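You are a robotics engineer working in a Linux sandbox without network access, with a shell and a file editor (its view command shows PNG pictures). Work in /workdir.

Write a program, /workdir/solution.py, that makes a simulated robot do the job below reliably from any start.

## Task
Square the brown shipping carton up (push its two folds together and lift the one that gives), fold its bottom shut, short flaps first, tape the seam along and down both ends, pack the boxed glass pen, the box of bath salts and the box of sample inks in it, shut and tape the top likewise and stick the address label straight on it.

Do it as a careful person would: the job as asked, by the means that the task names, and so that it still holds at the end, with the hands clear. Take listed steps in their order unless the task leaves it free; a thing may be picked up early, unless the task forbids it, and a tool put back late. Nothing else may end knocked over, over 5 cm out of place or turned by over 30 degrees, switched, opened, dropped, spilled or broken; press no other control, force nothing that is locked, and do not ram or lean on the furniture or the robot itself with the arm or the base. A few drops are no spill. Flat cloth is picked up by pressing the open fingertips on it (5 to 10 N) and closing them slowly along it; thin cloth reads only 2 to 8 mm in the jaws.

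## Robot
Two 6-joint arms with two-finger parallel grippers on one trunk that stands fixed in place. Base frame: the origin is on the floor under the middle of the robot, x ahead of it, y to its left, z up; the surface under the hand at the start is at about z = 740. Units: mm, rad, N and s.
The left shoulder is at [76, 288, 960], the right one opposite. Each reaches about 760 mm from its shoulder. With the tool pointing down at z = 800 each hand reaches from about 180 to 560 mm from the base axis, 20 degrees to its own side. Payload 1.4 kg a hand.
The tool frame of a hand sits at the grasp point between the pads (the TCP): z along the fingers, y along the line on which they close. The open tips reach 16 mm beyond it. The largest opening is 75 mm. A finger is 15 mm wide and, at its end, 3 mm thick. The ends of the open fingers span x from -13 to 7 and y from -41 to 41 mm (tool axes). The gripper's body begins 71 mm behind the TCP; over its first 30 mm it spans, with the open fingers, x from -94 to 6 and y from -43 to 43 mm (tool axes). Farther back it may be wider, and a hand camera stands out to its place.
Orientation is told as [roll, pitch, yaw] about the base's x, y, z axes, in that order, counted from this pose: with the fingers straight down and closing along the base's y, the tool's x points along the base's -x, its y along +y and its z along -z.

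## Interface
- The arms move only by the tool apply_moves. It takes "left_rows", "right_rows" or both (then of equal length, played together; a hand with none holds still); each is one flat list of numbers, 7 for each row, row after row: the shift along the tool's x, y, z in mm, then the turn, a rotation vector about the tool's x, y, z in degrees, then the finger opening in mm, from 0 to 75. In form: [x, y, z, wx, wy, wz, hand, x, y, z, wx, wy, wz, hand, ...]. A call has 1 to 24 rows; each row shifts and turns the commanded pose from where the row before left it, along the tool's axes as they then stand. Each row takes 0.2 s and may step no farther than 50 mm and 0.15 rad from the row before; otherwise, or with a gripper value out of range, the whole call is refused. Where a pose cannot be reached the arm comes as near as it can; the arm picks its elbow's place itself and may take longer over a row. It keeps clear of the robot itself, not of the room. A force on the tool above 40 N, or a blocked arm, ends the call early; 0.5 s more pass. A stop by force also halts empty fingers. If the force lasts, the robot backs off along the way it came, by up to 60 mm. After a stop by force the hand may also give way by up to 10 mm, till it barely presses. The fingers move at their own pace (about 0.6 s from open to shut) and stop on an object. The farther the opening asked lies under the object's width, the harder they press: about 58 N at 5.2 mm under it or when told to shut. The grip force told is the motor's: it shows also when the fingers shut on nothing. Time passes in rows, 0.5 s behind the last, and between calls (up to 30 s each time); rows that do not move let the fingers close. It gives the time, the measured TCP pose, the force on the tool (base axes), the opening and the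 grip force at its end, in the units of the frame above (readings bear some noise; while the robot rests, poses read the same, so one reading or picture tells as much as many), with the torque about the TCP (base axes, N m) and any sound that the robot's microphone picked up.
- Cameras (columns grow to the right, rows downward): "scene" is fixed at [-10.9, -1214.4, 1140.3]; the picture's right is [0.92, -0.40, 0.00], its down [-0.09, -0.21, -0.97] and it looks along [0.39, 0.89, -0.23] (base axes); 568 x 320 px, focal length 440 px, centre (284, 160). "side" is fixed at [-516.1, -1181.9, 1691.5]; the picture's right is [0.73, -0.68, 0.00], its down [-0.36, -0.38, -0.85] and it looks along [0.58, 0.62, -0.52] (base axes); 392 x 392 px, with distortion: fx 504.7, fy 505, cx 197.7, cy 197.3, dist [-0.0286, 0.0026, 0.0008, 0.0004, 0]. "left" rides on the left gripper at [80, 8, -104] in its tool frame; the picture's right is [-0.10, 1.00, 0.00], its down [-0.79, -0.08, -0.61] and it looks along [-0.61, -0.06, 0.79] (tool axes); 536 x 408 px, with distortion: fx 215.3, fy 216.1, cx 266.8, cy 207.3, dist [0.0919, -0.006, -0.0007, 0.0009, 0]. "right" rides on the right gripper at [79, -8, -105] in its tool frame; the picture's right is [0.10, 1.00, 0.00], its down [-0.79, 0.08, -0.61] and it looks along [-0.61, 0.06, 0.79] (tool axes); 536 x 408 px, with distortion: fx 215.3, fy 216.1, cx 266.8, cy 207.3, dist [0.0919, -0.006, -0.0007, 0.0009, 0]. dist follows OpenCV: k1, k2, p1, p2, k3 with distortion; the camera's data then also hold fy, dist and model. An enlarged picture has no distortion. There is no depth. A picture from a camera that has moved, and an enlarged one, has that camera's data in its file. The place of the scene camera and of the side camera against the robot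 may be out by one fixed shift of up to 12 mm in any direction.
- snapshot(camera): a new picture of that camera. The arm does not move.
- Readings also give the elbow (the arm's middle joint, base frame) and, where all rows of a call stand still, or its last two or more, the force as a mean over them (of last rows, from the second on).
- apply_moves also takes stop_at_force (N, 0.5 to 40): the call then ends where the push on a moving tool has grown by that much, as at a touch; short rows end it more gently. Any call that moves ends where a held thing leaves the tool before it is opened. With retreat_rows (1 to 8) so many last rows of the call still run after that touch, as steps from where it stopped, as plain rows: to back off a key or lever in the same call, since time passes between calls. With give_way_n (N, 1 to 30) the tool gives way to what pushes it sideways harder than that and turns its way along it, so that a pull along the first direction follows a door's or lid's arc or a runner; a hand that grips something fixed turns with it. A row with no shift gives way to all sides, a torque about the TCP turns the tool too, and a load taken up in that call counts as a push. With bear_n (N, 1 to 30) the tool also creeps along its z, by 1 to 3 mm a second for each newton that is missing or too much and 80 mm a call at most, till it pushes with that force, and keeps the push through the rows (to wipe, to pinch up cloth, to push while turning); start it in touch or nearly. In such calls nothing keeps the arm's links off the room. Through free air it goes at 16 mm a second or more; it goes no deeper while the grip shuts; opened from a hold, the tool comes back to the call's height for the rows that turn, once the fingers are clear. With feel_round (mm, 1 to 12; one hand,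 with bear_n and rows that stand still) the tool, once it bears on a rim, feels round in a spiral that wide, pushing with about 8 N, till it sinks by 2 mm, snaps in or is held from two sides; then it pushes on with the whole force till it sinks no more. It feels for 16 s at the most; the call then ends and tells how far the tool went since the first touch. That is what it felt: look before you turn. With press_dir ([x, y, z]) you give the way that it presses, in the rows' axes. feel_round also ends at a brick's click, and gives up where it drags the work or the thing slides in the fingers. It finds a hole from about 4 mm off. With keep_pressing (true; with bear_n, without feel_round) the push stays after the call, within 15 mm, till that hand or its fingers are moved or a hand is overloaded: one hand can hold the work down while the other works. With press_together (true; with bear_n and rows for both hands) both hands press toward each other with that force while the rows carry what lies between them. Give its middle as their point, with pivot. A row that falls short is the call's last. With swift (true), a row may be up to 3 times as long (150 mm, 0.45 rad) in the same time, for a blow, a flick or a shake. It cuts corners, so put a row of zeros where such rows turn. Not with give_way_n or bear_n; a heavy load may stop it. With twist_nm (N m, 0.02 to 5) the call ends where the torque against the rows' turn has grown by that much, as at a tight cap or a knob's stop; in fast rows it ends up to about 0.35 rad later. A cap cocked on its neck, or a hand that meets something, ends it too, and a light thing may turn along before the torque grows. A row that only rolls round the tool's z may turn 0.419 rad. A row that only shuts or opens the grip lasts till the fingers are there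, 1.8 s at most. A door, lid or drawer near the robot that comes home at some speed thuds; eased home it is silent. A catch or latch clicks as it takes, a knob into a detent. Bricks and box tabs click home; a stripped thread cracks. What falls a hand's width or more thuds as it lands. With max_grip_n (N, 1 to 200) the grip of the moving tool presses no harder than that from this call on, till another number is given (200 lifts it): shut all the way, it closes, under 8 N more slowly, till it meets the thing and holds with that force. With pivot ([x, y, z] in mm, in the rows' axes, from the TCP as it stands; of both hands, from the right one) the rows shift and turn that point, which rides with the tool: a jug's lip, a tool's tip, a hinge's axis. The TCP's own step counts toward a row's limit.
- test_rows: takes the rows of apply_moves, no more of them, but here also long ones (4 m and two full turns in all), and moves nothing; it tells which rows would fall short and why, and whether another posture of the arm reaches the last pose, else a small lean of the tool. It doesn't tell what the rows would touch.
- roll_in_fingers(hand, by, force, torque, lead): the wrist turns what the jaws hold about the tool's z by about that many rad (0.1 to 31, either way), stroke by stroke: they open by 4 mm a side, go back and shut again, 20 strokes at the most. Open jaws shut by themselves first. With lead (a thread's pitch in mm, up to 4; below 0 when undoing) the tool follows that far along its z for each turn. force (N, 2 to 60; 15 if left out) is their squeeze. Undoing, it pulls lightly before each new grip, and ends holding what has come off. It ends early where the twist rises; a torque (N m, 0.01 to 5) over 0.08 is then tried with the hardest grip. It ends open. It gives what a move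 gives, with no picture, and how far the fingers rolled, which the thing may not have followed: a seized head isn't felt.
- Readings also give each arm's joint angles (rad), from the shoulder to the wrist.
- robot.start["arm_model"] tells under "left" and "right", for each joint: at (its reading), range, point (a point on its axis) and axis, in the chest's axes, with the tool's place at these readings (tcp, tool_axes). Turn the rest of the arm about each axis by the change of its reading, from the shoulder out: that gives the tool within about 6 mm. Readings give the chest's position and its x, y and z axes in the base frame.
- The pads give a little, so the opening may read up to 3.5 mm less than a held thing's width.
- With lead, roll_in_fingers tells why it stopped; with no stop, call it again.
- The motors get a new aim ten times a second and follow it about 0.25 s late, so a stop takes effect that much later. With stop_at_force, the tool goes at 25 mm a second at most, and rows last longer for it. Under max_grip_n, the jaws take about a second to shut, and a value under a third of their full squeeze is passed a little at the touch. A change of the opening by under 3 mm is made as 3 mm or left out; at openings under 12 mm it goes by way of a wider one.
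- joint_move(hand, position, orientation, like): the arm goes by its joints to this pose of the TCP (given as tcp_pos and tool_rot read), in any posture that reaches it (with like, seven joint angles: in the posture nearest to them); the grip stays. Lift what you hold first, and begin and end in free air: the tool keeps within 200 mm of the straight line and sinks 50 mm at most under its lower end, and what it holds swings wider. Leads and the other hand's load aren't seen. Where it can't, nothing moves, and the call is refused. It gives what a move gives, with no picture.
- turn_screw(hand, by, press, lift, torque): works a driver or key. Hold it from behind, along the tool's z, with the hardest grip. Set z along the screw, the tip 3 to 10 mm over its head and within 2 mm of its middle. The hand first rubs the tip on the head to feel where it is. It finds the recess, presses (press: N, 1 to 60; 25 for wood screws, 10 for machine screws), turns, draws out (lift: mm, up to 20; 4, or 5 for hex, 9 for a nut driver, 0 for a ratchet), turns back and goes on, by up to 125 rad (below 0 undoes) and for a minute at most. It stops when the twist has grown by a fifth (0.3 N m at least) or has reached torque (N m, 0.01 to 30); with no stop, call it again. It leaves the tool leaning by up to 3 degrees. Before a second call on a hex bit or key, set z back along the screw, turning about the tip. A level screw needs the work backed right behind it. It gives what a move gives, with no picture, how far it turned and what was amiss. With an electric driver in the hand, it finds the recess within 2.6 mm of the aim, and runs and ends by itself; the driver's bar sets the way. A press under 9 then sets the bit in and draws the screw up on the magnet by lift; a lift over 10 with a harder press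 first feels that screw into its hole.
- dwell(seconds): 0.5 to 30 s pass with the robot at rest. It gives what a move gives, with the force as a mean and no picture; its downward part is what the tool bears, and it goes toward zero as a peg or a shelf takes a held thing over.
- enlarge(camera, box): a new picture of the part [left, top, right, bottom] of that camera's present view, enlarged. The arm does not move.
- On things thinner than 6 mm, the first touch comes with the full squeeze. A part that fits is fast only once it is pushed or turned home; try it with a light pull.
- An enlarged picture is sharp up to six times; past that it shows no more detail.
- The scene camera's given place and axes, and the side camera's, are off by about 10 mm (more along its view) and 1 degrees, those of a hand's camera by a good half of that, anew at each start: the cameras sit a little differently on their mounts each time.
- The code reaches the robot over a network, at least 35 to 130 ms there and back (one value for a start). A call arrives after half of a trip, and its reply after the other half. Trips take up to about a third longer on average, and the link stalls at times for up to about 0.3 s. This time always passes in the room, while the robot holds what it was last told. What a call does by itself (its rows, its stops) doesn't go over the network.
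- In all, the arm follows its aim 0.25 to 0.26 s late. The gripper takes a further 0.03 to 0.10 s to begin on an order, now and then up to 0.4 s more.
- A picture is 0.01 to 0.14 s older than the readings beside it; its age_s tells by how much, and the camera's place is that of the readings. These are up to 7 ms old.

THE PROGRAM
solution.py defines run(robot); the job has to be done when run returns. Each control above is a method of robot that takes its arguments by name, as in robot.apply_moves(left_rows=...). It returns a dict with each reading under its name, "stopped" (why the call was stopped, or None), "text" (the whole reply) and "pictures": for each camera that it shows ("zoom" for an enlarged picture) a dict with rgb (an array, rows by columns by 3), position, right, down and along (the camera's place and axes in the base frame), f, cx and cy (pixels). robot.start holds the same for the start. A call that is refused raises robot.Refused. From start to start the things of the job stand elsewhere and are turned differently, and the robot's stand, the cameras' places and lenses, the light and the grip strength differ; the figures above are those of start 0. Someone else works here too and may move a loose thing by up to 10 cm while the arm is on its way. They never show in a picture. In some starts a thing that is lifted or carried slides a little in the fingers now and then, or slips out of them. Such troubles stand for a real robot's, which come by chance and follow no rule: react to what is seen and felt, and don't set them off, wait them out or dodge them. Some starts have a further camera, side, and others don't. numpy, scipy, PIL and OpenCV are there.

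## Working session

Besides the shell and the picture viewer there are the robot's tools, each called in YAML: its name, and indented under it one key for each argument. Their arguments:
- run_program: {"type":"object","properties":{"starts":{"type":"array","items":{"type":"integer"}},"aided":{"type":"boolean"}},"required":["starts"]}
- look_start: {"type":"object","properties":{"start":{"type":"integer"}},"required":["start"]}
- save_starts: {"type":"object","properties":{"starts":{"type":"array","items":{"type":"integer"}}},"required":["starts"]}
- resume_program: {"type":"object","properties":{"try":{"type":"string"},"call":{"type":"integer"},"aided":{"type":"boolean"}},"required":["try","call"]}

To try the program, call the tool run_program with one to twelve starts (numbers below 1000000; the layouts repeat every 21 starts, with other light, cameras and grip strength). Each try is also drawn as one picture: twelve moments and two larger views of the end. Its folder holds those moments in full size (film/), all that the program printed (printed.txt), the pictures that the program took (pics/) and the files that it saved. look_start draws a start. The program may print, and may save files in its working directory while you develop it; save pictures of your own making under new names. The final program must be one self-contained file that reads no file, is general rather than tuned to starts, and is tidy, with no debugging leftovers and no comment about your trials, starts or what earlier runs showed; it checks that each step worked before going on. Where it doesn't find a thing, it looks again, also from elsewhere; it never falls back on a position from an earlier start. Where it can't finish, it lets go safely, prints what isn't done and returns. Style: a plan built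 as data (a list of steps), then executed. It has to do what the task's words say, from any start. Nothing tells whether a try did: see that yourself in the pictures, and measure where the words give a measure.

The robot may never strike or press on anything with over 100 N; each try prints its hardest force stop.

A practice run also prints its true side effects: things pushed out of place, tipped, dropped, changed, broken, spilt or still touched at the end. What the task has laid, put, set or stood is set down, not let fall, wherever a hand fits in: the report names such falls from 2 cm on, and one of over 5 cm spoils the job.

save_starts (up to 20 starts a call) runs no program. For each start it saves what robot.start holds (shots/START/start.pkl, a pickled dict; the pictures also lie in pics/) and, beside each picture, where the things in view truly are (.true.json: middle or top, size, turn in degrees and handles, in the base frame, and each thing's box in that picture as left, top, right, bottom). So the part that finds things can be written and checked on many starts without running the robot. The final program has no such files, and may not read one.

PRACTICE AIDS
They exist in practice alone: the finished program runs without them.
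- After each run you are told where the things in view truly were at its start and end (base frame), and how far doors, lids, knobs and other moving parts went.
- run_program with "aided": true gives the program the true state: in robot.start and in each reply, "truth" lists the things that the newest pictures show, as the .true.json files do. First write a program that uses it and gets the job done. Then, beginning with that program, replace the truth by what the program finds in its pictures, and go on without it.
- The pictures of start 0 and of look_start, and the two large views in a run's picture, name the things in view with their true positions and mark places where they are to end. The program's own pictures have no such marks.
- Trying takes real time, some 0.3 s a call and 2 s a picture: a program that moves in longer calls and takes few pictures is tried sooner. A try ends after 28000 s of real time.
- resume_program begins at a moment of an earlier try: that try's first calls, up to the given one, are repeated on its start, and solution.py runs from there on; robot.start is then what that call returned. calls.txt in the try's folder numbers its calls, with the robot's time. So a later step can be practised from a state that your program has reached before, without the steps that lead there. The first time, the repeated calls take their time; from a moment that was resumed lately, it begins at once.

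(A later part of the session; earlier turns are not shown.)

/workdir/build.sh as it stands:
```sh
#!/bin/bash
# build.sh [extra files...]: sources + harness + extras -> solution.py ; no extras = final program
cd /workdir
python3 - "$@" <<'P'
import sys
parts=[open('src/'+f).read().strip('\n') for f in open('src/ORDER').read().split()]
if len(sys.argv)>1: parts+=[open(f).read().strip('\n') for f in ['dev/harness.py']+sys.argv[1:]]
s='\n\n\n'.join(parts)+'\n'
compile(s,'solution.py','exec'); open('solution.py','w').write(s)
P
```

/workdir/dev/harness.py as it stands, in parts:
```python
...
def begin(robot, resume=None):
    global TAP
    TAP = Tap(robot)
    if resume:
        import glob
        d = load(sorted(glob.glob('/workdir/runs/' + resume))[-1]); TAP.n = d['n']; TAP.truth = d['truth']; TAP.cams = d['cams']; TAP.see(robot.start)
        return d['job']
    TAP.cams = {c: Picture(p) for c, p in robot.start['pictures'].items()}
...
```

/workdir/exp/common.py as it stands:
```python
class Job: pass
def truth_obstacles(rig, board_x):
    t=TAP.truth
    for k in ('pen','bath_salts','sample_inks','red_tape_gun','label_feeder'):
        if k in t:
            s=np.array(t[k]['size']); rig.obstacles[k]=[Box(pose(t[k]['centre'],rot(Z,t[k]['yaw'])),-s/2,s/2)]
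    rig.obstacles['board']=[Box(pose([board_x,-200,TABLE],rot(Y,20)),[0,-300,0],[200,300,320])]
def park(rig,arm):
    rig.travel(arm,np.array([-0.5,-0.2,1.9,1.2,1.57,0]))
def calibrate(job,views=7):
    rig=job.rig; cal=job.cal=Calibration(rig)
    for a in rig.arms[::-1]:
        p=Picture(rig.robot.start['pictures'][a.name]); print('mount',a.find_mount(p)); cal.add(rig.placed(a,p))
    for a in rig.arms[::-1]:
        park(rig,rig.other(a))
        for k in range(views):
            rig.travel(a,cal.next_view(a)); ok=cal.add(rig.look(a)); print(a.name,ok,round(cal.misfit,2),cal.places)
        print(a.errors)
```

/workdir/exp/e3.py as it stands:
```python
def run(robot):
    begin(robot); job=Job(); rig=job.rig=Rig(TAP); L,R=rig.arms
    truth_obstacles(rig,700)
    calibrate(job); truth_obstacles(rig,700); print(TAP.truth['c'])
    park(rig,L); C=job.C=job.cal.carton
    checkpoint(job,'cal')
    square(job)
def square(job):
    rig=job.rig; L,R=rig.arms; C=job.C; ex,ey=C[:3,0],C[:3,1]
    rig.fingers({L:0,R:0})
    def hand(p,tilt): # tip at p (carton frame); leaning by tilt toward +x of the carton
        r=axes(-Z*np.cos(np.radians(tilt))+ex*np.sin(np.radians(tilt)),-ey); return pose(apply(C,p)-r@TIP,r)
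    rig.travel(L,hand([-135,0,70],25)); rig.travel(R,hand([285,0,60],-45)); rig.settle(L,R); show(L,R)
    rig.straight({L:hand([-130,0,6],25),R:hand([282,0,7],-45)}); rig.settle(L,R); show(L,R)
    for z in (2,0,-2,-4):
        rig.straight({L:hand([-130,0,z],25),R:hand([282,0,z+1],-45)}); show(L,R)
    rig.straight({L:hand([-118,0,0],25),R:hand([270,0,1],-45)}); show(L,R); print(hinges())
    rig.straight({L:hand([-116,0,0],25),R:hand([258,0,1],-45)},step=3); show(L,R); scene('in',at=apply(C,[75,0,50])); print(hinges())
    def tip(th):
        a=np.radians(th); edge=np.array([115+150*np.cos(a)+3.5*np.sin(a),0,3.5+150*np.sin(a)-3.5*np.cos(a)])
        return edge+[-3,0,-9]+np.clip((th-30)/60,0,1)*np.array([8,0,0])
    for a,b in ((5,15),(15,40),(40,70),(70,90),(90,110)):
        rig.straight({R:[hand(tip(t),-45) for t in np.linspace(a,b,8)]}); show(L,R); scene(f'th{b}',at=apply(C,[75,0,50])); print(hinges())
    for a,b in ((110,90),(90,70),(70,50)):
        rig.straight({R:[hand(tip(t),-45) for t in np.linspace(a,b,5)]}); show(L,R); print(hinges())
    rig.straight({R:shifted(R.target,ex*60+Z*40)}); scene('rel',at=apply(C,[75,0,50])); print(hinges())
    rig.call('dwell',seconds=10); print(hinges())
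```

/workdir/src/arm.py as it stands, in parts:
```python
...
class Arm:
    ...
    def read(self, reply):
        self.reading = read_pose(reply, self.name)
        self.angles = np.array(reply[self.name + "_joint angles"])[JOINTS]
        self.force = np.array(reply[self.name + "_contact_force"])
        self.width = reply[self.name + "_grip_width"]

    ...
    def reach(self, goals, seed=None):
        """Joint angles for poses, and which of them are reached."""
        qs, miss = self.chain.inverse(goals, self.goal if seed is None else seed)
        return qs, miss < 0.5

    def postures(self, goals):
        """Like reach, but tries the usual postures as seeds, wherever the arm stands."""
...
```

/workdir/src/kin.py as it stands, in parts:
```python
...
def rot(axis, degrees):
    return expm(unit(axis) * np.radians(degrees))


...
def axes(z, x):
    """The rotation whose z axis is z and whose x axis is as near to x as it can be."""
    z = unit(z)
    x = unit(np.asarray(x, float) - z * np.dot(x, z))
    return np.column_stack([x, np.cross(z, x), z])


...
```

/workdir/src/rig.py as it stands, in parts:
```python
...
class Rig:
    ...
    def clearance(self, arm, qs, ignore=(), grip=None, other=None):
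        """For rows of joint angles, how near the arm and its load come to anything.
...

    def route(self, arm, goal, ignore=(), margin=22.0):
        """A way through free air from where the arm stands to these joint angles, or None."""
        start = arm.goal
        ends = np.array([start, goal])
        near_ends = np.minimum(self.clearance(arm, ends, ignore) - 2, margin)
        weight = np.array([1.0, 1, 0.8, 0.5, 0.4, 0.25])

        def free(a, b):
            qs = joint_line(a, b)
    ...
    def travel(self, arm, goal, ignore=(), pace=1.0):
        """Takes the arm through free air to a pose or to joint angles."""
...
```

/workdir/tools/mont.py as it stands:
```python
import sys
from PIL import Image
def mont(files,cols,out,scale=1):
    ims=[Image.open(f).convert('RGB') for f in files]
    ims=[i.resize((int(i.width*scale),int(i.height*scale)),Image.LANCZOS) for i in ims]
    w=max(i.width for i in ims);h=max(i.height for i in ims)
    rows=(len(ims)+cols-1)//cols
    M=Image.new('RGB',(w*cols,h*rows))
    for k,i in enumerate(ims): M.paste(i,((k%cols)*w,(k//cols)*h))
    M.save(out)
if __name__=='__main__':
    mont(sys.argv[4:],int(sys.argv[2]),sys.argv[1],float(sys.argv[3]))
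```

```bash
cd /workdir; python3 - <<'E'
s=open('src/arm.py').read()
s+='''
    def sweeps(self, ways):
        """For several rows of poses, the joint angles along each and how far they keep from the limits (rad).

        Rows that the arm cannot follow get -1."""
        ways = np.asarray(ways)
        qs = np.zeros(ways.shape[:2] + (6,))
        qs[:, 0], good = self.postures(ways[:, 0])
        for k in range(1, ways.shape[1]):
            alive = np.flatnonzero(good)
            if len(alive):
                qs[alive, k], good[alive] = self.reach(ways[alive, k], qs[alive, k - 1])
        slack = np.minimum(qs - self.chain.low, self.chain.high - qs).min(axis=(1, 2))
        return qs, np.where(good, slack, -1.0)
'''
open('src/arm.py','w').write(s)
s=open('src/rig.py').read()
s=s.replace('''    def route(self''','''    def choose(self, arm, ways, costs=0.0, ignore=("arm",), room=4.0, grip=None, others=None):
        """Of several rows of poses, the one that is best to follow: its number, its joint angles and its score."""
        qs, slack = arm.sweeps(ways)
        scores = np.where(slack >= 0, 40 * np.minimum(slack, 0.25) - costs, -np.inf)
        best = (None, None, -np.inf)
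        for k in np.argsort(-scores):
            if scores[k] + 10 <= best[2] or scores[k] == -np.inf:
                break
            free = self.clearance(arm, qs[k], ignore, grip, others).min()
            if free >= room and scores[k] + min(free, 25) * 0.4 > best[2]:
                best = (k, qs[k], scores[k] + min(free, 25) * 0.4)
        return best

    def route(self''')
open('src/rig.py','w').write(s)
s=open('exp/e3.py').read()
s=s[s.index('def square'):]
s='''def run(robot):
    job=begin(robot,'005*/ck_0037*'); square(job)
'''+s
s=s.replace("r=axes(-Z*np.cos(np.radians(tilt))+ex*np.sin(np.radians(tilt)),-ey);","r=rot(ex,pitch[tilt>0])@axes(-Z*np.cos(np.radians(tilt))+ex*np.sin(np.radians(tilt)),-ey);")
s=s.replace("    rig.travel(L,hand([-135","""    pitch={}
    for a,t,pts in ((L,25,[[-135,0,70],[-116,0,0]]),(R,-45,[[285,0,60],[260,0,0],[230,0,100],[70,0,140]])):
        ways=[]
        for p in range(-20,41,5): pitch[t>0]=p; ways.append([hand(q,t) for q in pts])
        k,q,sc=rig.choose(a,ways,0.1*np.abs(np.arange(-20,41,5)),ignore=('arm','table')); pitch[t>0]=-20+5*k; print(pitch,q,sc)
    rig.travel(L,hand([-135""")
open('exp/e3.py','w').write(s)
E
./build.sh exp/common.py exp/e3.py
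```

```text
(no output)
```

resume_program:
  try: "005_start4"
  call: 37
  aided: true

```text
start 4: the program crashed; ended at 129 s after 30 calls; force stops 0; side effects: po carton is still touched; picture: runs/006_start4/film.png
truly, at the start (base frame, mm): brown shipping carton middle [353.0, -154.0, 742.0], turned -77.0 degrees; boxed glass pen middle [313.0, 116.0, 756.0], turned 73.0 degrees; brown shipping carton inside top [305.0, -165.0, 818.0], turned -77.0 degrees; box of bath salts middle [478.0, 219.0, 760.0], turned -14.0 degrees; box of sample inks middle [436.0, 91.0, 762.0], turned -161.0 degrees; address label middle [581.0, 65.0, 815.0], turned -85.0 degrees; brown shipping carton left wall middle [344.0, -115.0, 748.0], turned to 2.0 degrees (shut 90.0, open 0.0); brown shipping carton front bottom flap middle [262.0, -175.0, 742.0], turned to 0.0 degrees (shut 90.0, open 0.0); brown shipping carton back wall middle [386.0, -301.0, 751.0], turned to 178.0 degrees (shut 90.0, open 0.0); brown shipping carton left bottom flap middle [257.0, -135.0, 748.0], turned to 0.0 degrees (shut 90.0, open 0.0); brown shipping carton back bottom flap middle [295.0, -321.0, 751.0], turned to 0.0 degrees (shut 90.0, open 0.0); brown shipping carton front top flap middle [445.0, -134.0, 742.0], turned to 0.0 degrees (shut 90.0, open 0.0); brown shipping carton left top flap middle [432.0, -95.0, 748.0], turned to 0.0 degrees (shut 90.0, open 0.0); brown shipping carton right wall middle [395.0, -340.0, 744.0], turned to 2.0 degrees (shut 90.0, open 0.0); brown shipping carton back top flap middle [478.0, -280.0, 751.0], turned to 0.0 degrees (shut 90.0, open 0.0); brown shipping carton right bottom flap middle [307.0, -359.0, 744.0], turned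 to -0.0 degrees (shut 90.0, open 0.0)
truly, at the end (base frame, mm): brown shipping carton middle [353.0, -152.0, 742.0], turned -77.0 degrees; boxed glass pen middle [313.0, 116.0, 756.0], turned 73.0 degrees; brown shipping carton inside top [304.0, -163.0, 818.0], turned -77.0 degrees; box of bath salts middle [478.0, 219.0, 760.0], turned -14.0 degrees; box of sample inks middle [436.0, 91.0, 762.0], turned -161.0 degrees; address label middle [581.0, 65.0, 815.0], turned -85.0 degrees; brown shipping carton left wall middle [344.0, -113.0, 748.0], turned to 2.0 degrees (shut 90.0, open 0.0); brown shipping carton right wall middle [394.0, -338.0, 744.0], turned to 2.0 degrees (shut 90.0, open 0.0); brown shipping carton left top flap middle [432.0, -94.0, 748.0], turned to 0.0 degrees (shut 90.0, open 0.0); brown shipping carton left bottom flap middle [256.0, -133.0, 748.0], turned to 0.0 degrees (shut 90.0, open 0.0); brown shipping carton back wall middle [385.0, -299.0, 751.0], turned to 178.0 degrees (shut 90.0, open 0.0); brown shipping carton right bottom flap middle [306.0, -357.0, 744.0], turned to -0.0 degrees (shut 90.0, open 0.0); brown shipping carton right top flap middle [482.0, -318.0, 744.0], turned to -0.0 degrees (shut 90.0, open 0.0); brown shipping carton front top flap middle [444.0, -132.0, 742.0], turned to 0.0 degrees (shut 90.0, open 0.0); brown shipping carton front bottom flap middle [261.0, -173.0, 742.0], turned to 0.0 degrees (shut 90.0, open 0.0); brown shipping carton back bottom flap middle [294.0, -319.0, 751.0], turned to 0.0 degrees (shut 90.0, open 0.0)
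truly, parts that move: brown shipping carton left wall turns from 90 (shut) to 0 (open) degrees: 2 at the start, 2 to 2 on the way, 2 at the end; brown shipping carton front bottom flap turns from 90 (shut) to 0 (open) degrees: 0 at the start, 0 to 0 on the way, 0 at the end; brown shipping carton back wall turns from 90 (shut) to 0 (open) degrees: 178 at the start, 178 to 178 on the way, 178 at the end; brown shipping carton left bottom flap turns from 90 (shut) to 0 (open) degrees: 0 at the start, 0 to 0 on the way, 0 at the end; brown shipping carton back bottom flap turns from 90 (shut) to 0 (open) degrees: 0 at the start, 0 to 0 on the way, 0 at the end; brown shipping carton front top flap turns from 90 (shut) to 0 (open) degrees: 0 at the start, 0 to 0 on the way, 0 at the end; brown shipping carton left top flap turns from 90 (shut) to 0 (open) degrees: 0 at the start, 0 to 0 on the way, 0 at the end; brown shipping carton right wall turns from 90 (shut) to 0 (open) degrees: 2 at the start, 2 to 2 on the way, 2 at the end
 0  -0   0   0 top   0  -0   0   0? c[353.0, -152.0, 742.0] yaw -77.0 tilt 0
61  l tip [326.1 -31.5 741.3] err [-0.8  2.8  1.3] dq [-0.1 -0.5  0.3  0.5  0.2 -0.1] F [-1.5  3.8  2.2] w 0.0
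61  r tip [ 384.3 -268.6  883.6] err [-0.2 -1.9 -0.9] dq [-0.4  0.2  0.   0.  -0.1  0. ] F [ 2.9 -3.6 -0.3] w 0.0
walls   2 178   2 bot(l,r,f,b)   0  -0   0   0 top   0  -0?   0   0 c[353.0, -152.0, 742.0] yaw -77.0 tilt 0
63  l tip [325.4 -32.  741.2] err [-1.4  2.2  1.2] dq [-0.  -0.5  0.3  0.5  0.2 -0.1] F [-1.8  2.4  1.8] w 0.0
63  r tip [ 371.9 -217.8  877. ] err [-0.2 -1.1  0.3] dq [-0.4  0.2 -0.   0.2 -0.4 -0.2] F [ 2.2 -3.5 -1. ] w 0.0
walls   2 178   2 bot(l,r,f,b)   0  -0   0   0 top   0  -0?   0   0 c[353.0, -152.0, 742.0] yaw -77.0 tilt 0
65  l tip [325.3 -31.8 740.9] err [-1.6  2.4  0.9] dq [-0.  -0.4  0.3  0.5  0.2 -0.1] F [-1.7  3.   2.1] w 0.0
65  r tip [ 383.8 -265.4  884.9] err [-0.7  1.3  0.4] dq [ 0.1  0.1 -0.1  0.3 -0.2 -0. ] F [-2.5  3.1 -0.3] w 0.0
walls   2 178   2 bot(l,r,f,b)   0  -0   0   0 top   0  -0?   0   0 c[353.0, -152.0, 742.0] yaw -77.0 tilt 0
66  l tip [325.9 -32.4 741.3] err [-1.   1.8  1.3] dq [-0.  -0.4  0.2  0.5  0.2 -0.1] F [-3.1  2.6  3.2] w 0.0
66  r tip [ 396.8 -312.6  874. ] err [ 0.7  1.1 -0.2] dq [ 0.   0.3 -0.1  0.1 -0.5 -0.1] F [-3.8  3.9  0.1] w 0.0
walls   2 178   2 bot(l,r,f,b)   0  -0   0   0 top   0  -0   0   0? c[353.0, -152.0, 742.0] yaw -77.0 tilt 0
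67  l tip [325.9 -32.4 741.3] err [-1.   1.8  1.3] dq [-0.  -0.4  0.2  0.5  0.2 -0.1] F [-1.1  3.   2.4] w 0.0
67  r tip [ 406.5 -353.   846.4] err [ 0.3  1.3 -0.8] dq [ 0.   0.1  0.2 -0.3 -0.4  0.1] F [-2.8  4.1  0.8] w 0.0
walls   2 178   2 bot(l,r,f,b)   0  -0   0   0 top   0  -0   0   0? c[353.0, -152.0, 742.0] yaw -77.0 tilt 0
Traceback (most recent call last):
  File "solution.py", line 1067, in run
    job=begin(robot,'005*/ck_0037*'); square(job)
                                      ~~~~~~^^^^^
  File "solution.py", line 1091, in square
    rig.straight({R:shifted(R.target,ex*60+Z*40)}); scene('rel',at=apply(C,[75,0,50])); print(hinges())
    ~~~~~~~~~~~~^^^^^^^^^^^^^^^^^^^^^^^^^^^^^^^^^^
  File "solution.py", line 691, in straight
    raise Trouble(f"the {arm.name} arm cannot follow its way")
<run_path>.Trouble: the right arm cannot follow its way
```

```bash
cd /workdir; head -32 runs/006_start4/printed.txt | cut -c1-170; python3 tools/mont.py /tmp/m.png 2 1.2 runs/006_start4/v*in.png runs/006_start4/v*th15.png
```

```text
{True: np.int64(0)} [[0.7 0.5 2.  0.3 1.3 1. ]
 [0.7 0.7 2.  0.1 1.3 1. ]] 16.722793114509415
{True: np.int64(0), False: np.int64(35)} [[-0.6  1.   1.2  1.4  0.7 -1.3]
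 [-0.6  1.1  1.4  1.1  0.7 -1.3]
 [-0.5  0.8  1.5  1.2  0.7 -1.2]
 [-0.2  0.3  2.1  0.6  0.6 -0.6]] 9.238784003721978
42  l tip [321.9 -15.2 810. ] err [-0.4  0.6  0. ] dq [-0.  -0.2  0.3 -0.1  0.1  0.2] F [0.  0.3 2. ] w 0.0
42  r tip [ 423.3 -423.2  799.3] err [-0.   0.3 -0.7] dq [ 0.   0.1 -0.  -0.   0.   0.1] F [ 5.5 -6.5 -1.8] w 0.0
47  l tip [323.2 -20.7 745.3] err [-0.3 -0.  -0.7] dq [ 0.1  0.   0.  -0.1  0.2  0.1] F [ 1.9 -2.2 -2.4] w 0.0
47  r tip [ 422.3 -420.   747.5] err [-0.4  0.6  0.5] dq [-0.1 -0.1  0.2  0.  -0.2  0.1] F [-0.6  0.3  1. ] w 0.0
48  l tip [323.9 -20.4 743.3] err [0.4 0.3 1.3] dq [ 0.1 -0.4  0.3 -0.1  0.5  0.4] F [-0.1  0.9  2.9] w 0.0
48  r tip [ 423.  -420.5  743.5] err [0.4 0.1 0.5] dq [-0.  -0.2  0.3 -0.3 -0.2  0.2] F [-7.   5.6  3.2] w 0.0
49  l tip [323.7 -20.1 740.9] err [0.2 0.5 0.9] dq [ 0.1 -0.4  0.3 -0.1  0.5  0.4] F [0.2 1.6 2.7] w 0.0
49  r tip [ 422.9 -420.4  743.3] err [0.3 0.2 2.3] dq [-0.  -0.4  0.2  0.  -0.2  0.2] F [-3.5  2.5  2.7] w 0.0
50  l tip [324.  -20.4 741. ] err [0.5 0.2 3. ] dq [ 0.1 -0.7  0.3  0.2  0.5  0.4] F [-0.3  2.3  5. ] w 0.0
50  r tip [ 423.5 -420.8  743.1] err [ 0.8 -0.2  4.1] dq [-0.  -0.5  0.   0.3 -0.2  0.2] F [-4.2  3.3  2.4] w 0.0
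51  l tip [323.4 -20.9 741. ] err [-0.1 -0.3  5. ] dq [ 0.2 -1.   0.2  0.6  0.5  0.4] F [-1.1  2.3  4.6] w 0.0
51  r tip [ 423.5 -420.8  743.1] err [ 0.8 -0.2  6.1] dq [-0.  -0.8  0.1  0.5 -0.2  0.2] F [-4.3  3.4  4.5] w 0.0
52  l tip [323.4 -28.2 743.1] err [-2.9  4.1  3.1] dq [-0.1 -1.   0.6  1.2  0.3  0.1] F [-3.8  4.4  2. ] w 0.0
52  r tip [ 422.6 -417.7  743.4] err [ 2.8 -8.8  2.4] dq [-0.9 -0.  -1.   0.2 -0.1 -0.3] F [ 3.6 -7.6  0.3] w 0.0
walls   2 178   2 bot(l,r,f,b)   0  -0   0   0 top   0  -0   0   0? c[353.0, -154.0, 742.0] yaw -77.0 tilt 0
53  l tip [326.1 -30.4 740.9] err [-0.8  3.9  0.9] dq [-0.2 -0.5  0.4  0.6  0.2 -0.1] F [-2.5  3.7  1.8] w 0.0
53  r tip [ 419.8 -407.2  743.5] err [  2.9 -10.    2.5] dq [-1.1  0.1 -1.2  0.4 -0.  -0.4] F [ 2.4 -6.5 -0.3] w 0.0
walls   2 178   2 bot(l,r,f,b)   0  -0   0   0 top   0  -0   0   0? c[353.0, -154.0, 742.0] yaw -77.0 tilt 0
55  l tip [325.4 -30.9 740.9] err [-1.4  3.3  0.9] dq [-0.1 -0.5  0.4  0.6  0.2 -0.1] F [-3.4  3.   2.1] w 0.0
55  r tip [ 414.5 -397.6  766.2] err [-2.3 -0.6 -3.7] dq [-0.3  0.5  0.3 -0.3 -0.1 -0. ] F [ 4.  -5.2 -3.6] w 0.0
walls   2 178   2 bot(l,r,f,b)   0  -0   0   0 top   0  -0   0   0? c[353.0, -152.0, 742.0] yaw -77.0 tilt 0
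57  l tip [325.8 -31.2 741. ] err [-1.1  3.   1. ] dq [-0.1 -0.5  0.4  0.5  0.2 -0.1] F [-2.7  2.5  2.5] w 0.0
57  r tip [ 410.2 -372.6  826. ] err [-0.  -2.1 -2.2] dq [-0.3  0.5 -0.2 -0.1  0.   0. ] F [ 4.8 -4.8 -1.8] w 0.0
walls   2 178   2 bot(l,r,f,b)   0  -0   0   0 top   0  -0   0   0? c[353.0, -152.0, 742.0] yaw -77.0 tilt 0
59  l tip [326.1 -31.5 741.3] err [-0.8  2.8  1.3] dq [-0.1 -0.5  0.3  0.5  0.2 -0.1] F [-3.   2.4  2.2] w 0.0
59  r tip [ 396.1 -314.8  873.1] err [-0.  -1.1 -1.2] dq [-0.2  0.4 -0.2  0.1 -0.   0.1] F [ 5.7 -5.2 -1.1] w 0.0
```

View /tmp/m.png

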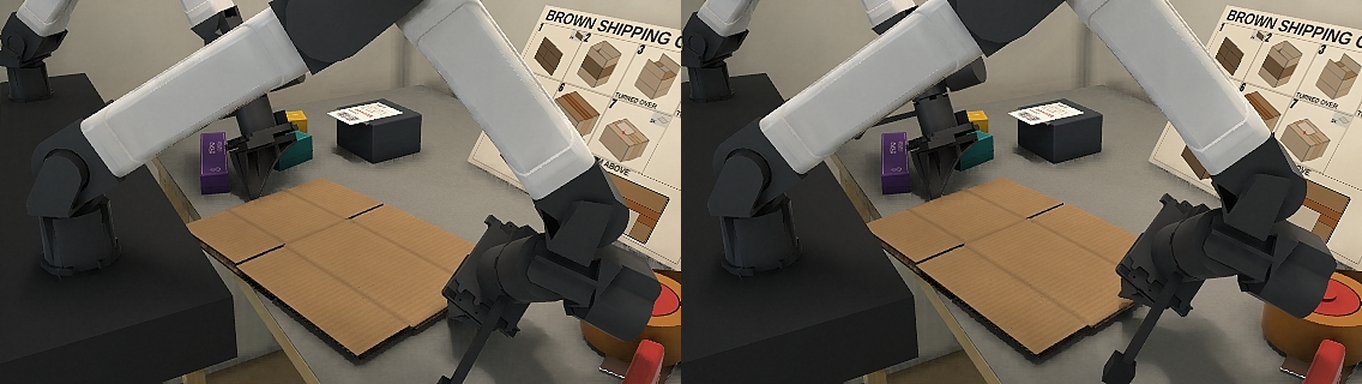

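```bash
cd /workdir; ls; wc -l src/* dev/* exp/* tools/*; ls runs
```

```text
build.sh
dev
exp
pics
runs
shots
solution.py
src
start0
tools
    1 src/ORDER
  213 src/arm.py
  160 src/calib.py
   97 src/cam.py
   76 src/fit.py
  190 src/kin.py
  223 src/rig.py
   72 dev/harness.py
   34 exp/base0.py
   86 exp/base1.py
   18 exp/common.py
   24 exp/e1.py
   22 exp/e2.py
   27 exp/e3.py
   60 tools/calib1.py
   32 tools/calib2.py
    2 tools/finger.npy
   47 tools/finger.py
    8 tools/lib.py
   12 tools/mont.py
   15 tools/stiff.py
    9 tools/truths.py
 1428 total
002_start4
003_start8
004_start8
005_start4
006_start4
```

```bash
cd /workdir; cat src/kin.py src/arm.py
```

```text
from functools import cached_property

import cv2
import numpy as np
from scipy.ndimage import gaussian_filter1d, map_coordinates
from scipy.spatial.transform import Rotation

# ----------------------------------------------------------------------------------------------------------------------
# Geometry
# ----------------------------------------------------------------------------------------------------------------------

TABLE = 740.0
DOWN = np.diag([-1.0, 1.0, -1.0])
X, Y, Z = np.eye(3)


class Trouble(Exception):
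    """A step cannot be done, or did not work."""


def unit(v):
    v = np.asarray(v, float)
    return v / np.linalg.norm(v)


def skew(w):
    return np.array([[0, -w[2], w[1]], [w[2], 0, -w[0]], [-w[1], w[0], 0]])


def expm(w):
    angle = np.sqrt(w @ w)
    if angle < 1e-12:
        return np.eye(3)
    k = skew(w / angle)
    return np.eye(3) + np.sin(angle) * k + (1 - np.cos(angle)) * (k @ k)


def logm(r):
    w = np.array([r[2, 1] - r[1, 2], r[0, 2] - r[2, 0], r[1, 0] - r[0, 1]]) / 2
    sine, cosine = np.sqrt(w @ w), (r[0, 0] + r[1, 1] + r[2, 2] - 1) / 2
    if cosine < -0.99:
        return Rotation.from_matrix(r).as_rotvec()
    return w * (np.arctan2(sine, cosine) / sine if sine > 1e-9 else 1.0)


def rot(axis, degrees):
    return expm(unit(axis) * np.radians(degrees))


def pose(p=(0, 0, 0), r=np.eye(3)):
    t = np.eye(4)
    t[:3, :3], t[:3, 3] = r, p
    return t


def inv(t):
    return pose(-t[:3, :3].T @ t[:3, 3], t[:3, :3].T)


def apply(t, points):
    return np.asarray(points, float) @ t[:3, :3].T + t[:3, 3]


def axes(z, x):
    """The rotation whose z axis is z and whose x axis is as near to x as it can be."""
    z = unit(z)
    x = unit(np.asarray(x, float) - z * np.dot(x, z))
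    return np.column_stack([x, np.cross(z, x), z])


def twist(v):
    """The pose for three shifts in mm and a rotation vector in degrees."""
    return pose(v[:3], expm(np.radians(v[3:6])))


def turn(point, axis, degrees):
    """The motion about an axis through a point."""
    r = rot(axis, degrees)
    return pose(np.asarray(point, float) - r @ point, r)


def shifted(t, by):
    return pose(t[:3, 3] + by, t[:3, :3])


def flat(x, y, yaw, z=TABLE):
    return pose([x, y, z], rot(Z, yaw))


def heading(v):
    return np.degrees(np.arctan2(v[1], v[0]))


def wrap(degrees, period=360):
    return (degrees + period / 2) % period - period / 2


def blend(a, b, s):
    return pose(a[:3, 3] + s * (b[:3, 3] - a[:3, 3]), a[:3, :3] @ expm(s * logm(a[:3, :3].T @ b[:3, :3])))


def gap(a, b):
    """Distance in mm and angle in degrees between two poses."""
    return np.linalg.norm(a[:3, 3] - b[:3, 3]), np.degrees(np.linalg.norm(logm(a[:3, :3].T @ b[:3, :3])))


def line(poses, step=25.0, degrees=6.0):
    """Poses in small steps along the straight lines through the given ones, without the first."""
    result = []
    for a, b in zip(poses, poses[1:]):
        distance, angle = gap(a, b)
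        n = int(max(1, np.ceil(distance / step), np.ceil(angle / degrees)))
        result += [blend(a, b, (k + 1) / n) for k in range(n)]
    return result


class Box:
    """A box about the origin of a frame."""

    def __init__(self, frame, low, high):
        low, high = np.array(low, float), np.array(high, float)
        self.frame, self.half = frame @ pose((low + high) / 2), (high - low) / 2

    def distance(self, points):
        d = np.abs((points - self.frame[:3, 3]) @ self.frame[:3, :3]) - self.half
        return np.sqrt((np.maximum(d, 0) ** 2).sum(axis=-1)) + np.minimum(d.max(axis=-1), 0)

    def balls(self, radius):
        """Balls that fill the box, as rows of x, y, z and radius."""
        radius = min(radius, max(self.half.min(), 8.0))
        spans = [np.linspace(-1, 1, int(np.ceil(h / radius))) * (h - radius) if h > radius else [0.0] for h in self.half]
        centres = np.stack(np.meshgrid(*spans), axis=-1).reshape(-1, 3)
        return np.column_stack([apply(self.frame, centres), np.full(len(centres), radius * 1.15)])


def moved(t, balls):
    return np.column_stack([apply(t, balls[:, :3]), balls[:, 3]])


class Chain:
    """The kinematics of a six-joint arm, in the base frame."""

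    def __init__(self, q0, points, spins, tool, low, high):
        self.q0, self.points, self.spins, self.tool, self.low, self.high = q0, points, spins, tool, low, high
        self.k1 = np.array([skew(a) for a in spins])
        self.k2 = self.k1 @ self.k1

    def motions(self, qs):
        """For rows of joint angles, how each link has moved from the model's posture."""
        d = (np.atleast_2d(qs) - self.q0)[..., None, None]
        r = np.eye(3) + np.sin(d) * self.k1 + (1 - np.cos(d)) * self.k2
        t = np.zeros(r.shape[:2] + (4, 4))
        t[..., :3, :3], t[..., 3, 3] = r, 1
        t[..., :3, 3] = self.points - (r @ self.points[..., None])[..., 0]
        for j in range(1, 6):
            t[:, j] = t[:, j - 1] @ t[:, j]
        return t

    def forward(self, q):
        return self.motions(q)[0, 5] @ self.tool

    def jacobians(self, qs):
        links = self.motions(qs)
        tools = links[:, 5] @ self.tool
        x, y, z = np.moveaxis((links[..., :3, :3] @ self.spins[..., None])[..., 0], -1, 0)
        reach = tools[:, None, :3, 3] - (links[..., :3, :3] @ self.points[..., None])[..., 0] - links[..., :3, 3]
        u, v, w = np.moveaxis(reach, -1, 0)
        return tools, np.stack([y * w - z * v, z * u - x * w, x * v - y * u, x, y, z], axis=1)

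    def inverse(self, goals, seeds, rounds=40):
        """For each goal the joint angles near its seed that come nearest to it, and their miss in mm."""
        goals = np.reshape(goals, (-1, 4, 4))
        qs = np.clip(np.broadcast_to(seeds, (len(goals), 6)), self.low, self.high)
        miss, busy = np.zeros(len(goals)), np.arange(len(goals))
        weight = np.array([1, 1, 1, 200, 200, 200.0])
        for _ in range(rounds):
            tools, jac = self.jacobians(qs[busy])
            spin = Rotation.from_matrix(goals[busy, :3, :3] @ tools[:, :3, :3].transpose(0, 2, 1)).as_rotvec()
            error = weight * np.hstack([goals[busy, :3, 3] - tools[:, :3, 3], spin])
            miss[busy] = np.linalg.norm(error, axis=1)
            back = (jac * weight[:, None]).transpose(0, 2, 1)
            step = np.linalg.solve(back @ back.transpose(0, 2, 1) + 25 * np.eye(6), back @ error[..., None])[..., 0]
            step *= np.minimum(1, 0.5 / (np.abs(step).max(axis=1, keepdims=True) + 1e-12))
            new = np.clip(qs[busy] + step, self.low, self.high)
            going = (np.abs(new - qs[busy]).max(axis=1) > 1e-4) & (miss[busy] > 0.05)
            qs[busy] = new
            busy = busy[going]
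            if not len(busy):
                break
        return qs, miss
# ----------------------------------------------------------------------------------------------------------------------
# The arms
# ----------------------------------------------------------------------------------------------------------------------

HANDS = ("left", "right")
JOINTS = [0, 1, 3, 4, 5, 6]
STIFFNESS = np.array([80.0, 80, 80, 10, 10, 10])                  # N m per rad
FRICTION = np.radians([0.18, 0.65, 0.4, 0.25, 0.45, 0.35])        # how far a moving joint trails its aim
PLAY = np.radians([0.11, 0.045, 0.05, 0.04, 0.03, 0.07])          # how far a link trails its motor
SAG = np.radians([0, 0.045, 0, 0.3, 0.3, 0.3])                    # rad per N m
LINK_MASSES = np.array([1.4, 1.0, 0.45, 0.4, 0.9])
ERROR_SPREAD = np.r_[[2.0] * 6, 5, 5, 4, 0.4, 0.4, 0.7, 0.7, 0.7, 0.3, 0.3, 0.3]   # joints, base, camera mount
FINGER = np.array([[-37.7, 0, -30], [-25.4, 0, -10], [-12.3, 0, 8], [-4, 0, 16], [6.2, 0.9, 16], [6.6, 2.7, 8],
                   [6, 6.7, -12], [6.6, 11, -24], [6.6, 16.1, -36], [5.9, 22, -48]])
FINGER_BASES = (np.array([[6.1, 22.6, -56], [6, 24.2, -70], [-25, 24.4, -70]]),
                np.array([[7.9, 22.8, -56], [6.4, 24, -62], [-25, 24, -62]]))
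FINGER_BALLS = np.array([[3, 1.5, 12, 4], [-3, 1.5, 12, 4], [1, 2.5, 3, 5], [-10, 2.5, 3, 5], [0, 4, -10, 6],
                         [-18, 4, -10, 6], [-2, 7, -26, 8], [-26, 6, -26, 8], [-6, 11, -42, 12], [-36, 10, -44, 12],
                         [-6, 12, -60, 12], [-32, 12, -60, 12], [-58, 12, -60, 12], [-82, 12, -62, 12]])
PALM_BALLS = np.array([[x, y, -86, 18] for x in (-78, -44, -10) for y in (-27, 0, 27)]
                      + [[-44, 0, -120, 36], [20, 0, -112, 9], [45, 0, -110, 9], [84, 0, -108, 22]])
TIP = np.array([1.0, 0, 16])


def read_pose(reply, name):
    return pose(reply[name + "_tcp_pos"], Rotation.from_euler("xyz", reply[name + "_tool_rot"]).as_matrix() @ DOWN)


class Arm:
    """One arm. Its angles are those of its links; the motors read them with the errors found by calibration."""

    def __init__(self, name, start):
        self.name, self.side = name, 1 if name == "left" else -1
        model, chest = start["arm_model"][name], pose(start["chest position"], np.array(start["chest axes"]).T)
        tool = np.array(model["tool_axes"])
        low, high = np.array(model["range"])[JOINTS].T
        self.motors = Chain(np.array(model["at"])[JOINTS], apply(chest, np.array(model["point"])[JOINTS]),
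                            np.array([chest[:3, :3] @ unit(model["axis"][j]) for j in JOINTS]),
                            chest @ pose(model["tcp"], axes(tool[2], tool[0])), low, high)
        self.mount = pose([79.2, 7.7 * self.side, -104.5], axes([-0.61, -0.06 * self.side, 0.79], [-0.1 * self.side, 1, 0]))
        self.lens, self.grey = Picture(start["pictures"][name]), np.array([128.0, 126, 116])
        self.grip, self.held = 75.0, np.zeros((0, 4))
        self.way, self.lead, self.push = np.zeros(6), np.zeros(6), np.zeros(6)
        self.errors = np.zeros(len(ERROR_SPREAD))
        self.read(start)
        self.calibrate(self.errors)
        self.resume()

    def read(self, reply):
        self.reading = read_pose(reply, self.name)
        self.angles = np.array(reply[self.name + "_joint angles"])[JOINTS]
        self.force = np.array(reply[self.name + "_contact_force"])
        self.width = reply[self.name + "_grip_width"]

    def resume(self):
        """Takes the place where the arm stands as its aim."""
        self.sent, self.goal = self.reading, self.q
        self.way, self.lead, self.push = np.zeros(6), np.zeros(6), np.zeros(6)

    def base(self, errors):
        foot = pose(self.motors.points[0])
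        return foot @ twist(np.r_[errors[6:11], 0]) @ inv(foot)

    def calibrate(self, errors):
        if hasattr(self, "goal"):
            self.goal = self.goal + np.radians(errors[:6] - self.errors[:6])
        self.errors, m, base = errors, self.motors, self.base(errors)
        offset, margin = np.radians(errors[:6]), np.array([0.1, 0.1, 0.08, 0.05, 0.05, 0.06])
        self.chain = Chain(m.q0, apply(base, m.points), m.spins @ base[:3, :3].T, base @ m.tool,
                           np.maximum(m.low + offset + margin, [-9, -9, 0.5, -9, -9, -9]), m.high + offset - margin)
        self.camera = self.mount @ twist(errors[11:])
        p = self.chain.points
        crook = p[2] + 60 * unit(unit(p[2] - p[1]) + np.cross(unit(p[3] - p[2]), self.chain.spins[2]))
        links = [(1, p[1] + s * (p[2] - p[1]), 42) for s in (0, 0.25, 0.5, 0.75, 1)]
        links += [(2, crook + s * (p[3] - crook), 38) for s in np.linspace(0, 1, 6)]
        links += [(3, (p[3] + p[4]) / 2, 36), (3, p[4], 36), (4, p[5] + 30 * unit(p[3] - p[5]), 36)]
        self.link_of = np.array([j for j, _, _ in links])
        self.link_balls = np.array([[*centre, radius] for _, centre, radius in links])

    def sag(self, q):
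        """How far gravity bends each joint beyond its motor."""
        m = self.motors
        links = m.motions(q)[0]
        p = (links[:, :3, :3] @ m.points[..., None])[..., 0] + links[:, :3, 3]
        spins = (links[:, :3, :3] @ m.spins[..., None])[..., 0]
        middles = np.vstack([(p[1:4] + p[2:5]) / 2, p[5], apply(links[5] @ m.tool, [-30, 0, -90])])
        masses = np.triu(np.ones((6, 5)), -1) * LINK_MASSES
        moment = masses @ middles - masses.sum(axis=1, keepdims=True) * p
        return SAG * 9.81e-3 * (moment[:, 0] * spins[:, 1] - moment[:, 1] * spins[:, 0])

    @property
    def bent(self):
        """The links' angles, but for the calibrated offsets."""
        return self.angles + self.sag(self.angles) - PLAY * self.way

    @property
    def q(self):
        return self.bent + np.radians(self.errors[:6])

    @property
    def tool(self):
        return self.chain.forward(self.q)

    @property
    def target(self):
        return self.chain.forward(self.goal)

    def aim(self, q):
        """The pose to command so that the links come to these angles."""
        motor = q - np.radians(self.errors[:6])
        motor = motor - self.sag(motor) + (FRICTION + PLAY) * self.way + self.lead + self.push
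        return self.motors.forward(np.clip(motor, self.motors.low + 0.01, self.motors.high - 0.01))

    def bend_for(self, q, force, at=TIP):
        """How far the joints' aims must lie ahead for a point of the tool to push with this force."""
        tool, jac = (a[0] for a in self.chain.jacobians(q))
        return jac.T @ np.r_[force, np.cross(tool[:3, :3] @ at, force)] * 1e-3 / STIFFNESS

    def hand_balls(self, grip=None):
        finger = FINGER_BALLS + [0, (self.grip if grip is None else grip) / 2, 0, 0]
        return np.vstack([PALM_BALLS, finger, finger * [1, -1, 1, 1]])

    def balls(self, qs, grip=None):
        """Centres and radii of the balls that fill the arm, the hand and what it holds, for rows of angles."""
        links = self.chain.motions(qs)
        hand = moved(self.chain.tool, np.vstack([self.hand_balls(grip), self.held]))
        frames = links[:, self.link_of]
        arm = (frames[..., :3, :3] @ self.link_balls[:, :3, None])[..., 0] + frames[..., :3, 3]
        tool = hand[:, :3] @ links[:, 5, :3, :3].transpose(0, 2, 1) + links[:, 5, None, :3, 3]
        return np.concatenate([arm, tool], axis=1), np.r_[self.link_balls[:, 3], hand[:, 3]]

    def finger_outline(self, opening):
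        """The outline of both fingers as the hand's camera sees it, in the tool's frame, dark on its right."""
        outlines = []
        for base, side in zip(FINGER_BASES, (self.side, -self.side)):
            points = (np.vstack([FINGER, base]) + [0, opening / 2, 0]) * [1, side, 1]
            outlines.append(points if side > 0 else points[::-1])
        return outlines

    def find_mount(self, picture):
        """Finds where the camera sits on the hand from the outline of the open fingers."""
        outline = apply(inv(self.mount), np.vstack([chain_of(o) for o in self.finger_outline(self.width)]))
        darkness = -np.log(picture.rgb.mean(axis=2) + 15)
        index, part = along(outline, 6)
        way = outline[index, 1] - outline[index, 0]
        points = outline[index, 0] + part[:, None] * way
        normal = (picture.project(points + 0.01 * way) - picture.project(points))[:, ::-1] * [-1, 1]
        normal *= 3 / np.linalg.norm(normal, axis=1, keepdims=True)
        shifts = np.mgrid[-14:14.1:1, -14:14.1:1, -21:21.1:1.5].reshape(3, -1).T
        pixels = picture.project((points - shifts[:, None]).reshape(-1, 3)).reshape(len(shifts), -1, 2)
        soft = cv2.GaussianBlur(darkness, (0, 0), 1)
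        contrast = np.clip(sample(soft, pixels + normal) - sample(soft, pixels - normal), -0.5, 0.5).mean(axis=1)
        x = np.r_[shifts[contrast.argmax()], 0, 0, 0]
        for search, scale in ((4, 0.8), (3, 0.5), (2, 0.3)):
            edges = Edges(picture, darkness, apply(inv(twist(x)), outline), search, 0.05, spacing=3)
            x, _ = solve(lambda x: edges.residuals(apply(inv(twist(x)), outline)), x, [6, 6, 8, 0.35, 0.35, 0.35], scale=scale)
        share = edges.support(apply(inv(twist(x)), outline)).sum() / edges.expected.sum()
        if share > 0.7:
            self.mount = self.mount @ twist(x)
            self.calibrate(self.errors)
        return share > 0.7

    def own_mask(self, picture):
        """The pixels of the hand's camera that show the hand itself."""
        mask = np.zeros((picture.height, picture.width), np.uint8)
        corners = np.array([[x, y, z] for x in (8, -94) for y in (-46, 46) for z in (-60, -104)])
        for points in self.finger_outline(self.width) + [corners]:
            pixels = picture.project(apply(inv(self.camera), points))
            cv2.fillConvexPoly(mask, cv2.convexHull(pixels.round().astype(np.int32)), 1)
        return cv2.dilate(mask, np.ones((9, 9), np.uint8)) > 0

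    def reach(self, goals, seed=None):
        """Joint angles for poses, and which of them are reached."""
        qs, miss = self.chain.inverse(goals, self.goal if seed is None else seed)
        return qs, miss < 0.5

    def postures(self, goals):
        """Like reach, but tries the usual postures as seeds, wherever the arm stands."""
        goals = np.reshape(goals, (-1, 4, 4))
        wrists = goals[:, :3, 3] - 170 * goals[:, :3, 2] - 44 * goals[:, :3, 0] - self.chain.points[0]
        seeds = np.tile([0, 0.4, 1.5, 0.8, 1.57, 0], (len(goals), 1))
        seeds[:, 0] = -self.side * np.arctan2(wrists[:, 1], wrists[:, 0])
        qs, good = self.reach(goals, seeds)
        for roll in (-1.6, 1.6):
            if not good.all():
                again = np.flatnonzero(~good)
                qs[again], good[again] = self.reach(goals[again], seeds[again] + [0, 0, 0, 0, 0, roll])
        return qs, good

    def follow(self, poses, seed=None):
        """Joint angles along a row of poses, or None where the arm cannot follow it."""
        q, path = self.goal if seed is None else seed, []
        for goal in poses:
            (new,), (miss,) = self.chain.inverse(goal, q)
            if miss > 1.5 or np.abs(new - q).max() > 0.7:
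                return None
            q = new
            path.append(q)

    def sweeps(self, ways):
        """For several rows of poses, the joint angles along each and how far they keep from the limits (rad).

        Rows that the arm cannot follow get -1."""
        ways = np.asarray(ways)
        qs = np.zeros(ways.shape[:2] + (6,))
        qs[:, 0], good = self.postures(ways[:, 0])
        for k in range(1, ways.shape[1]):
            alive = np.flatnonzero(good)
            if len(alive):
                qs[alive, k], good[alive] = self.reach(ways[alive, k], qs[alive, k - 1])
        slack = np.minimum(qs - self.chain.low, self.chain.high - qs).min(axis=(1, 2))
        return qs, np.where(good, slack, -1.0)
```

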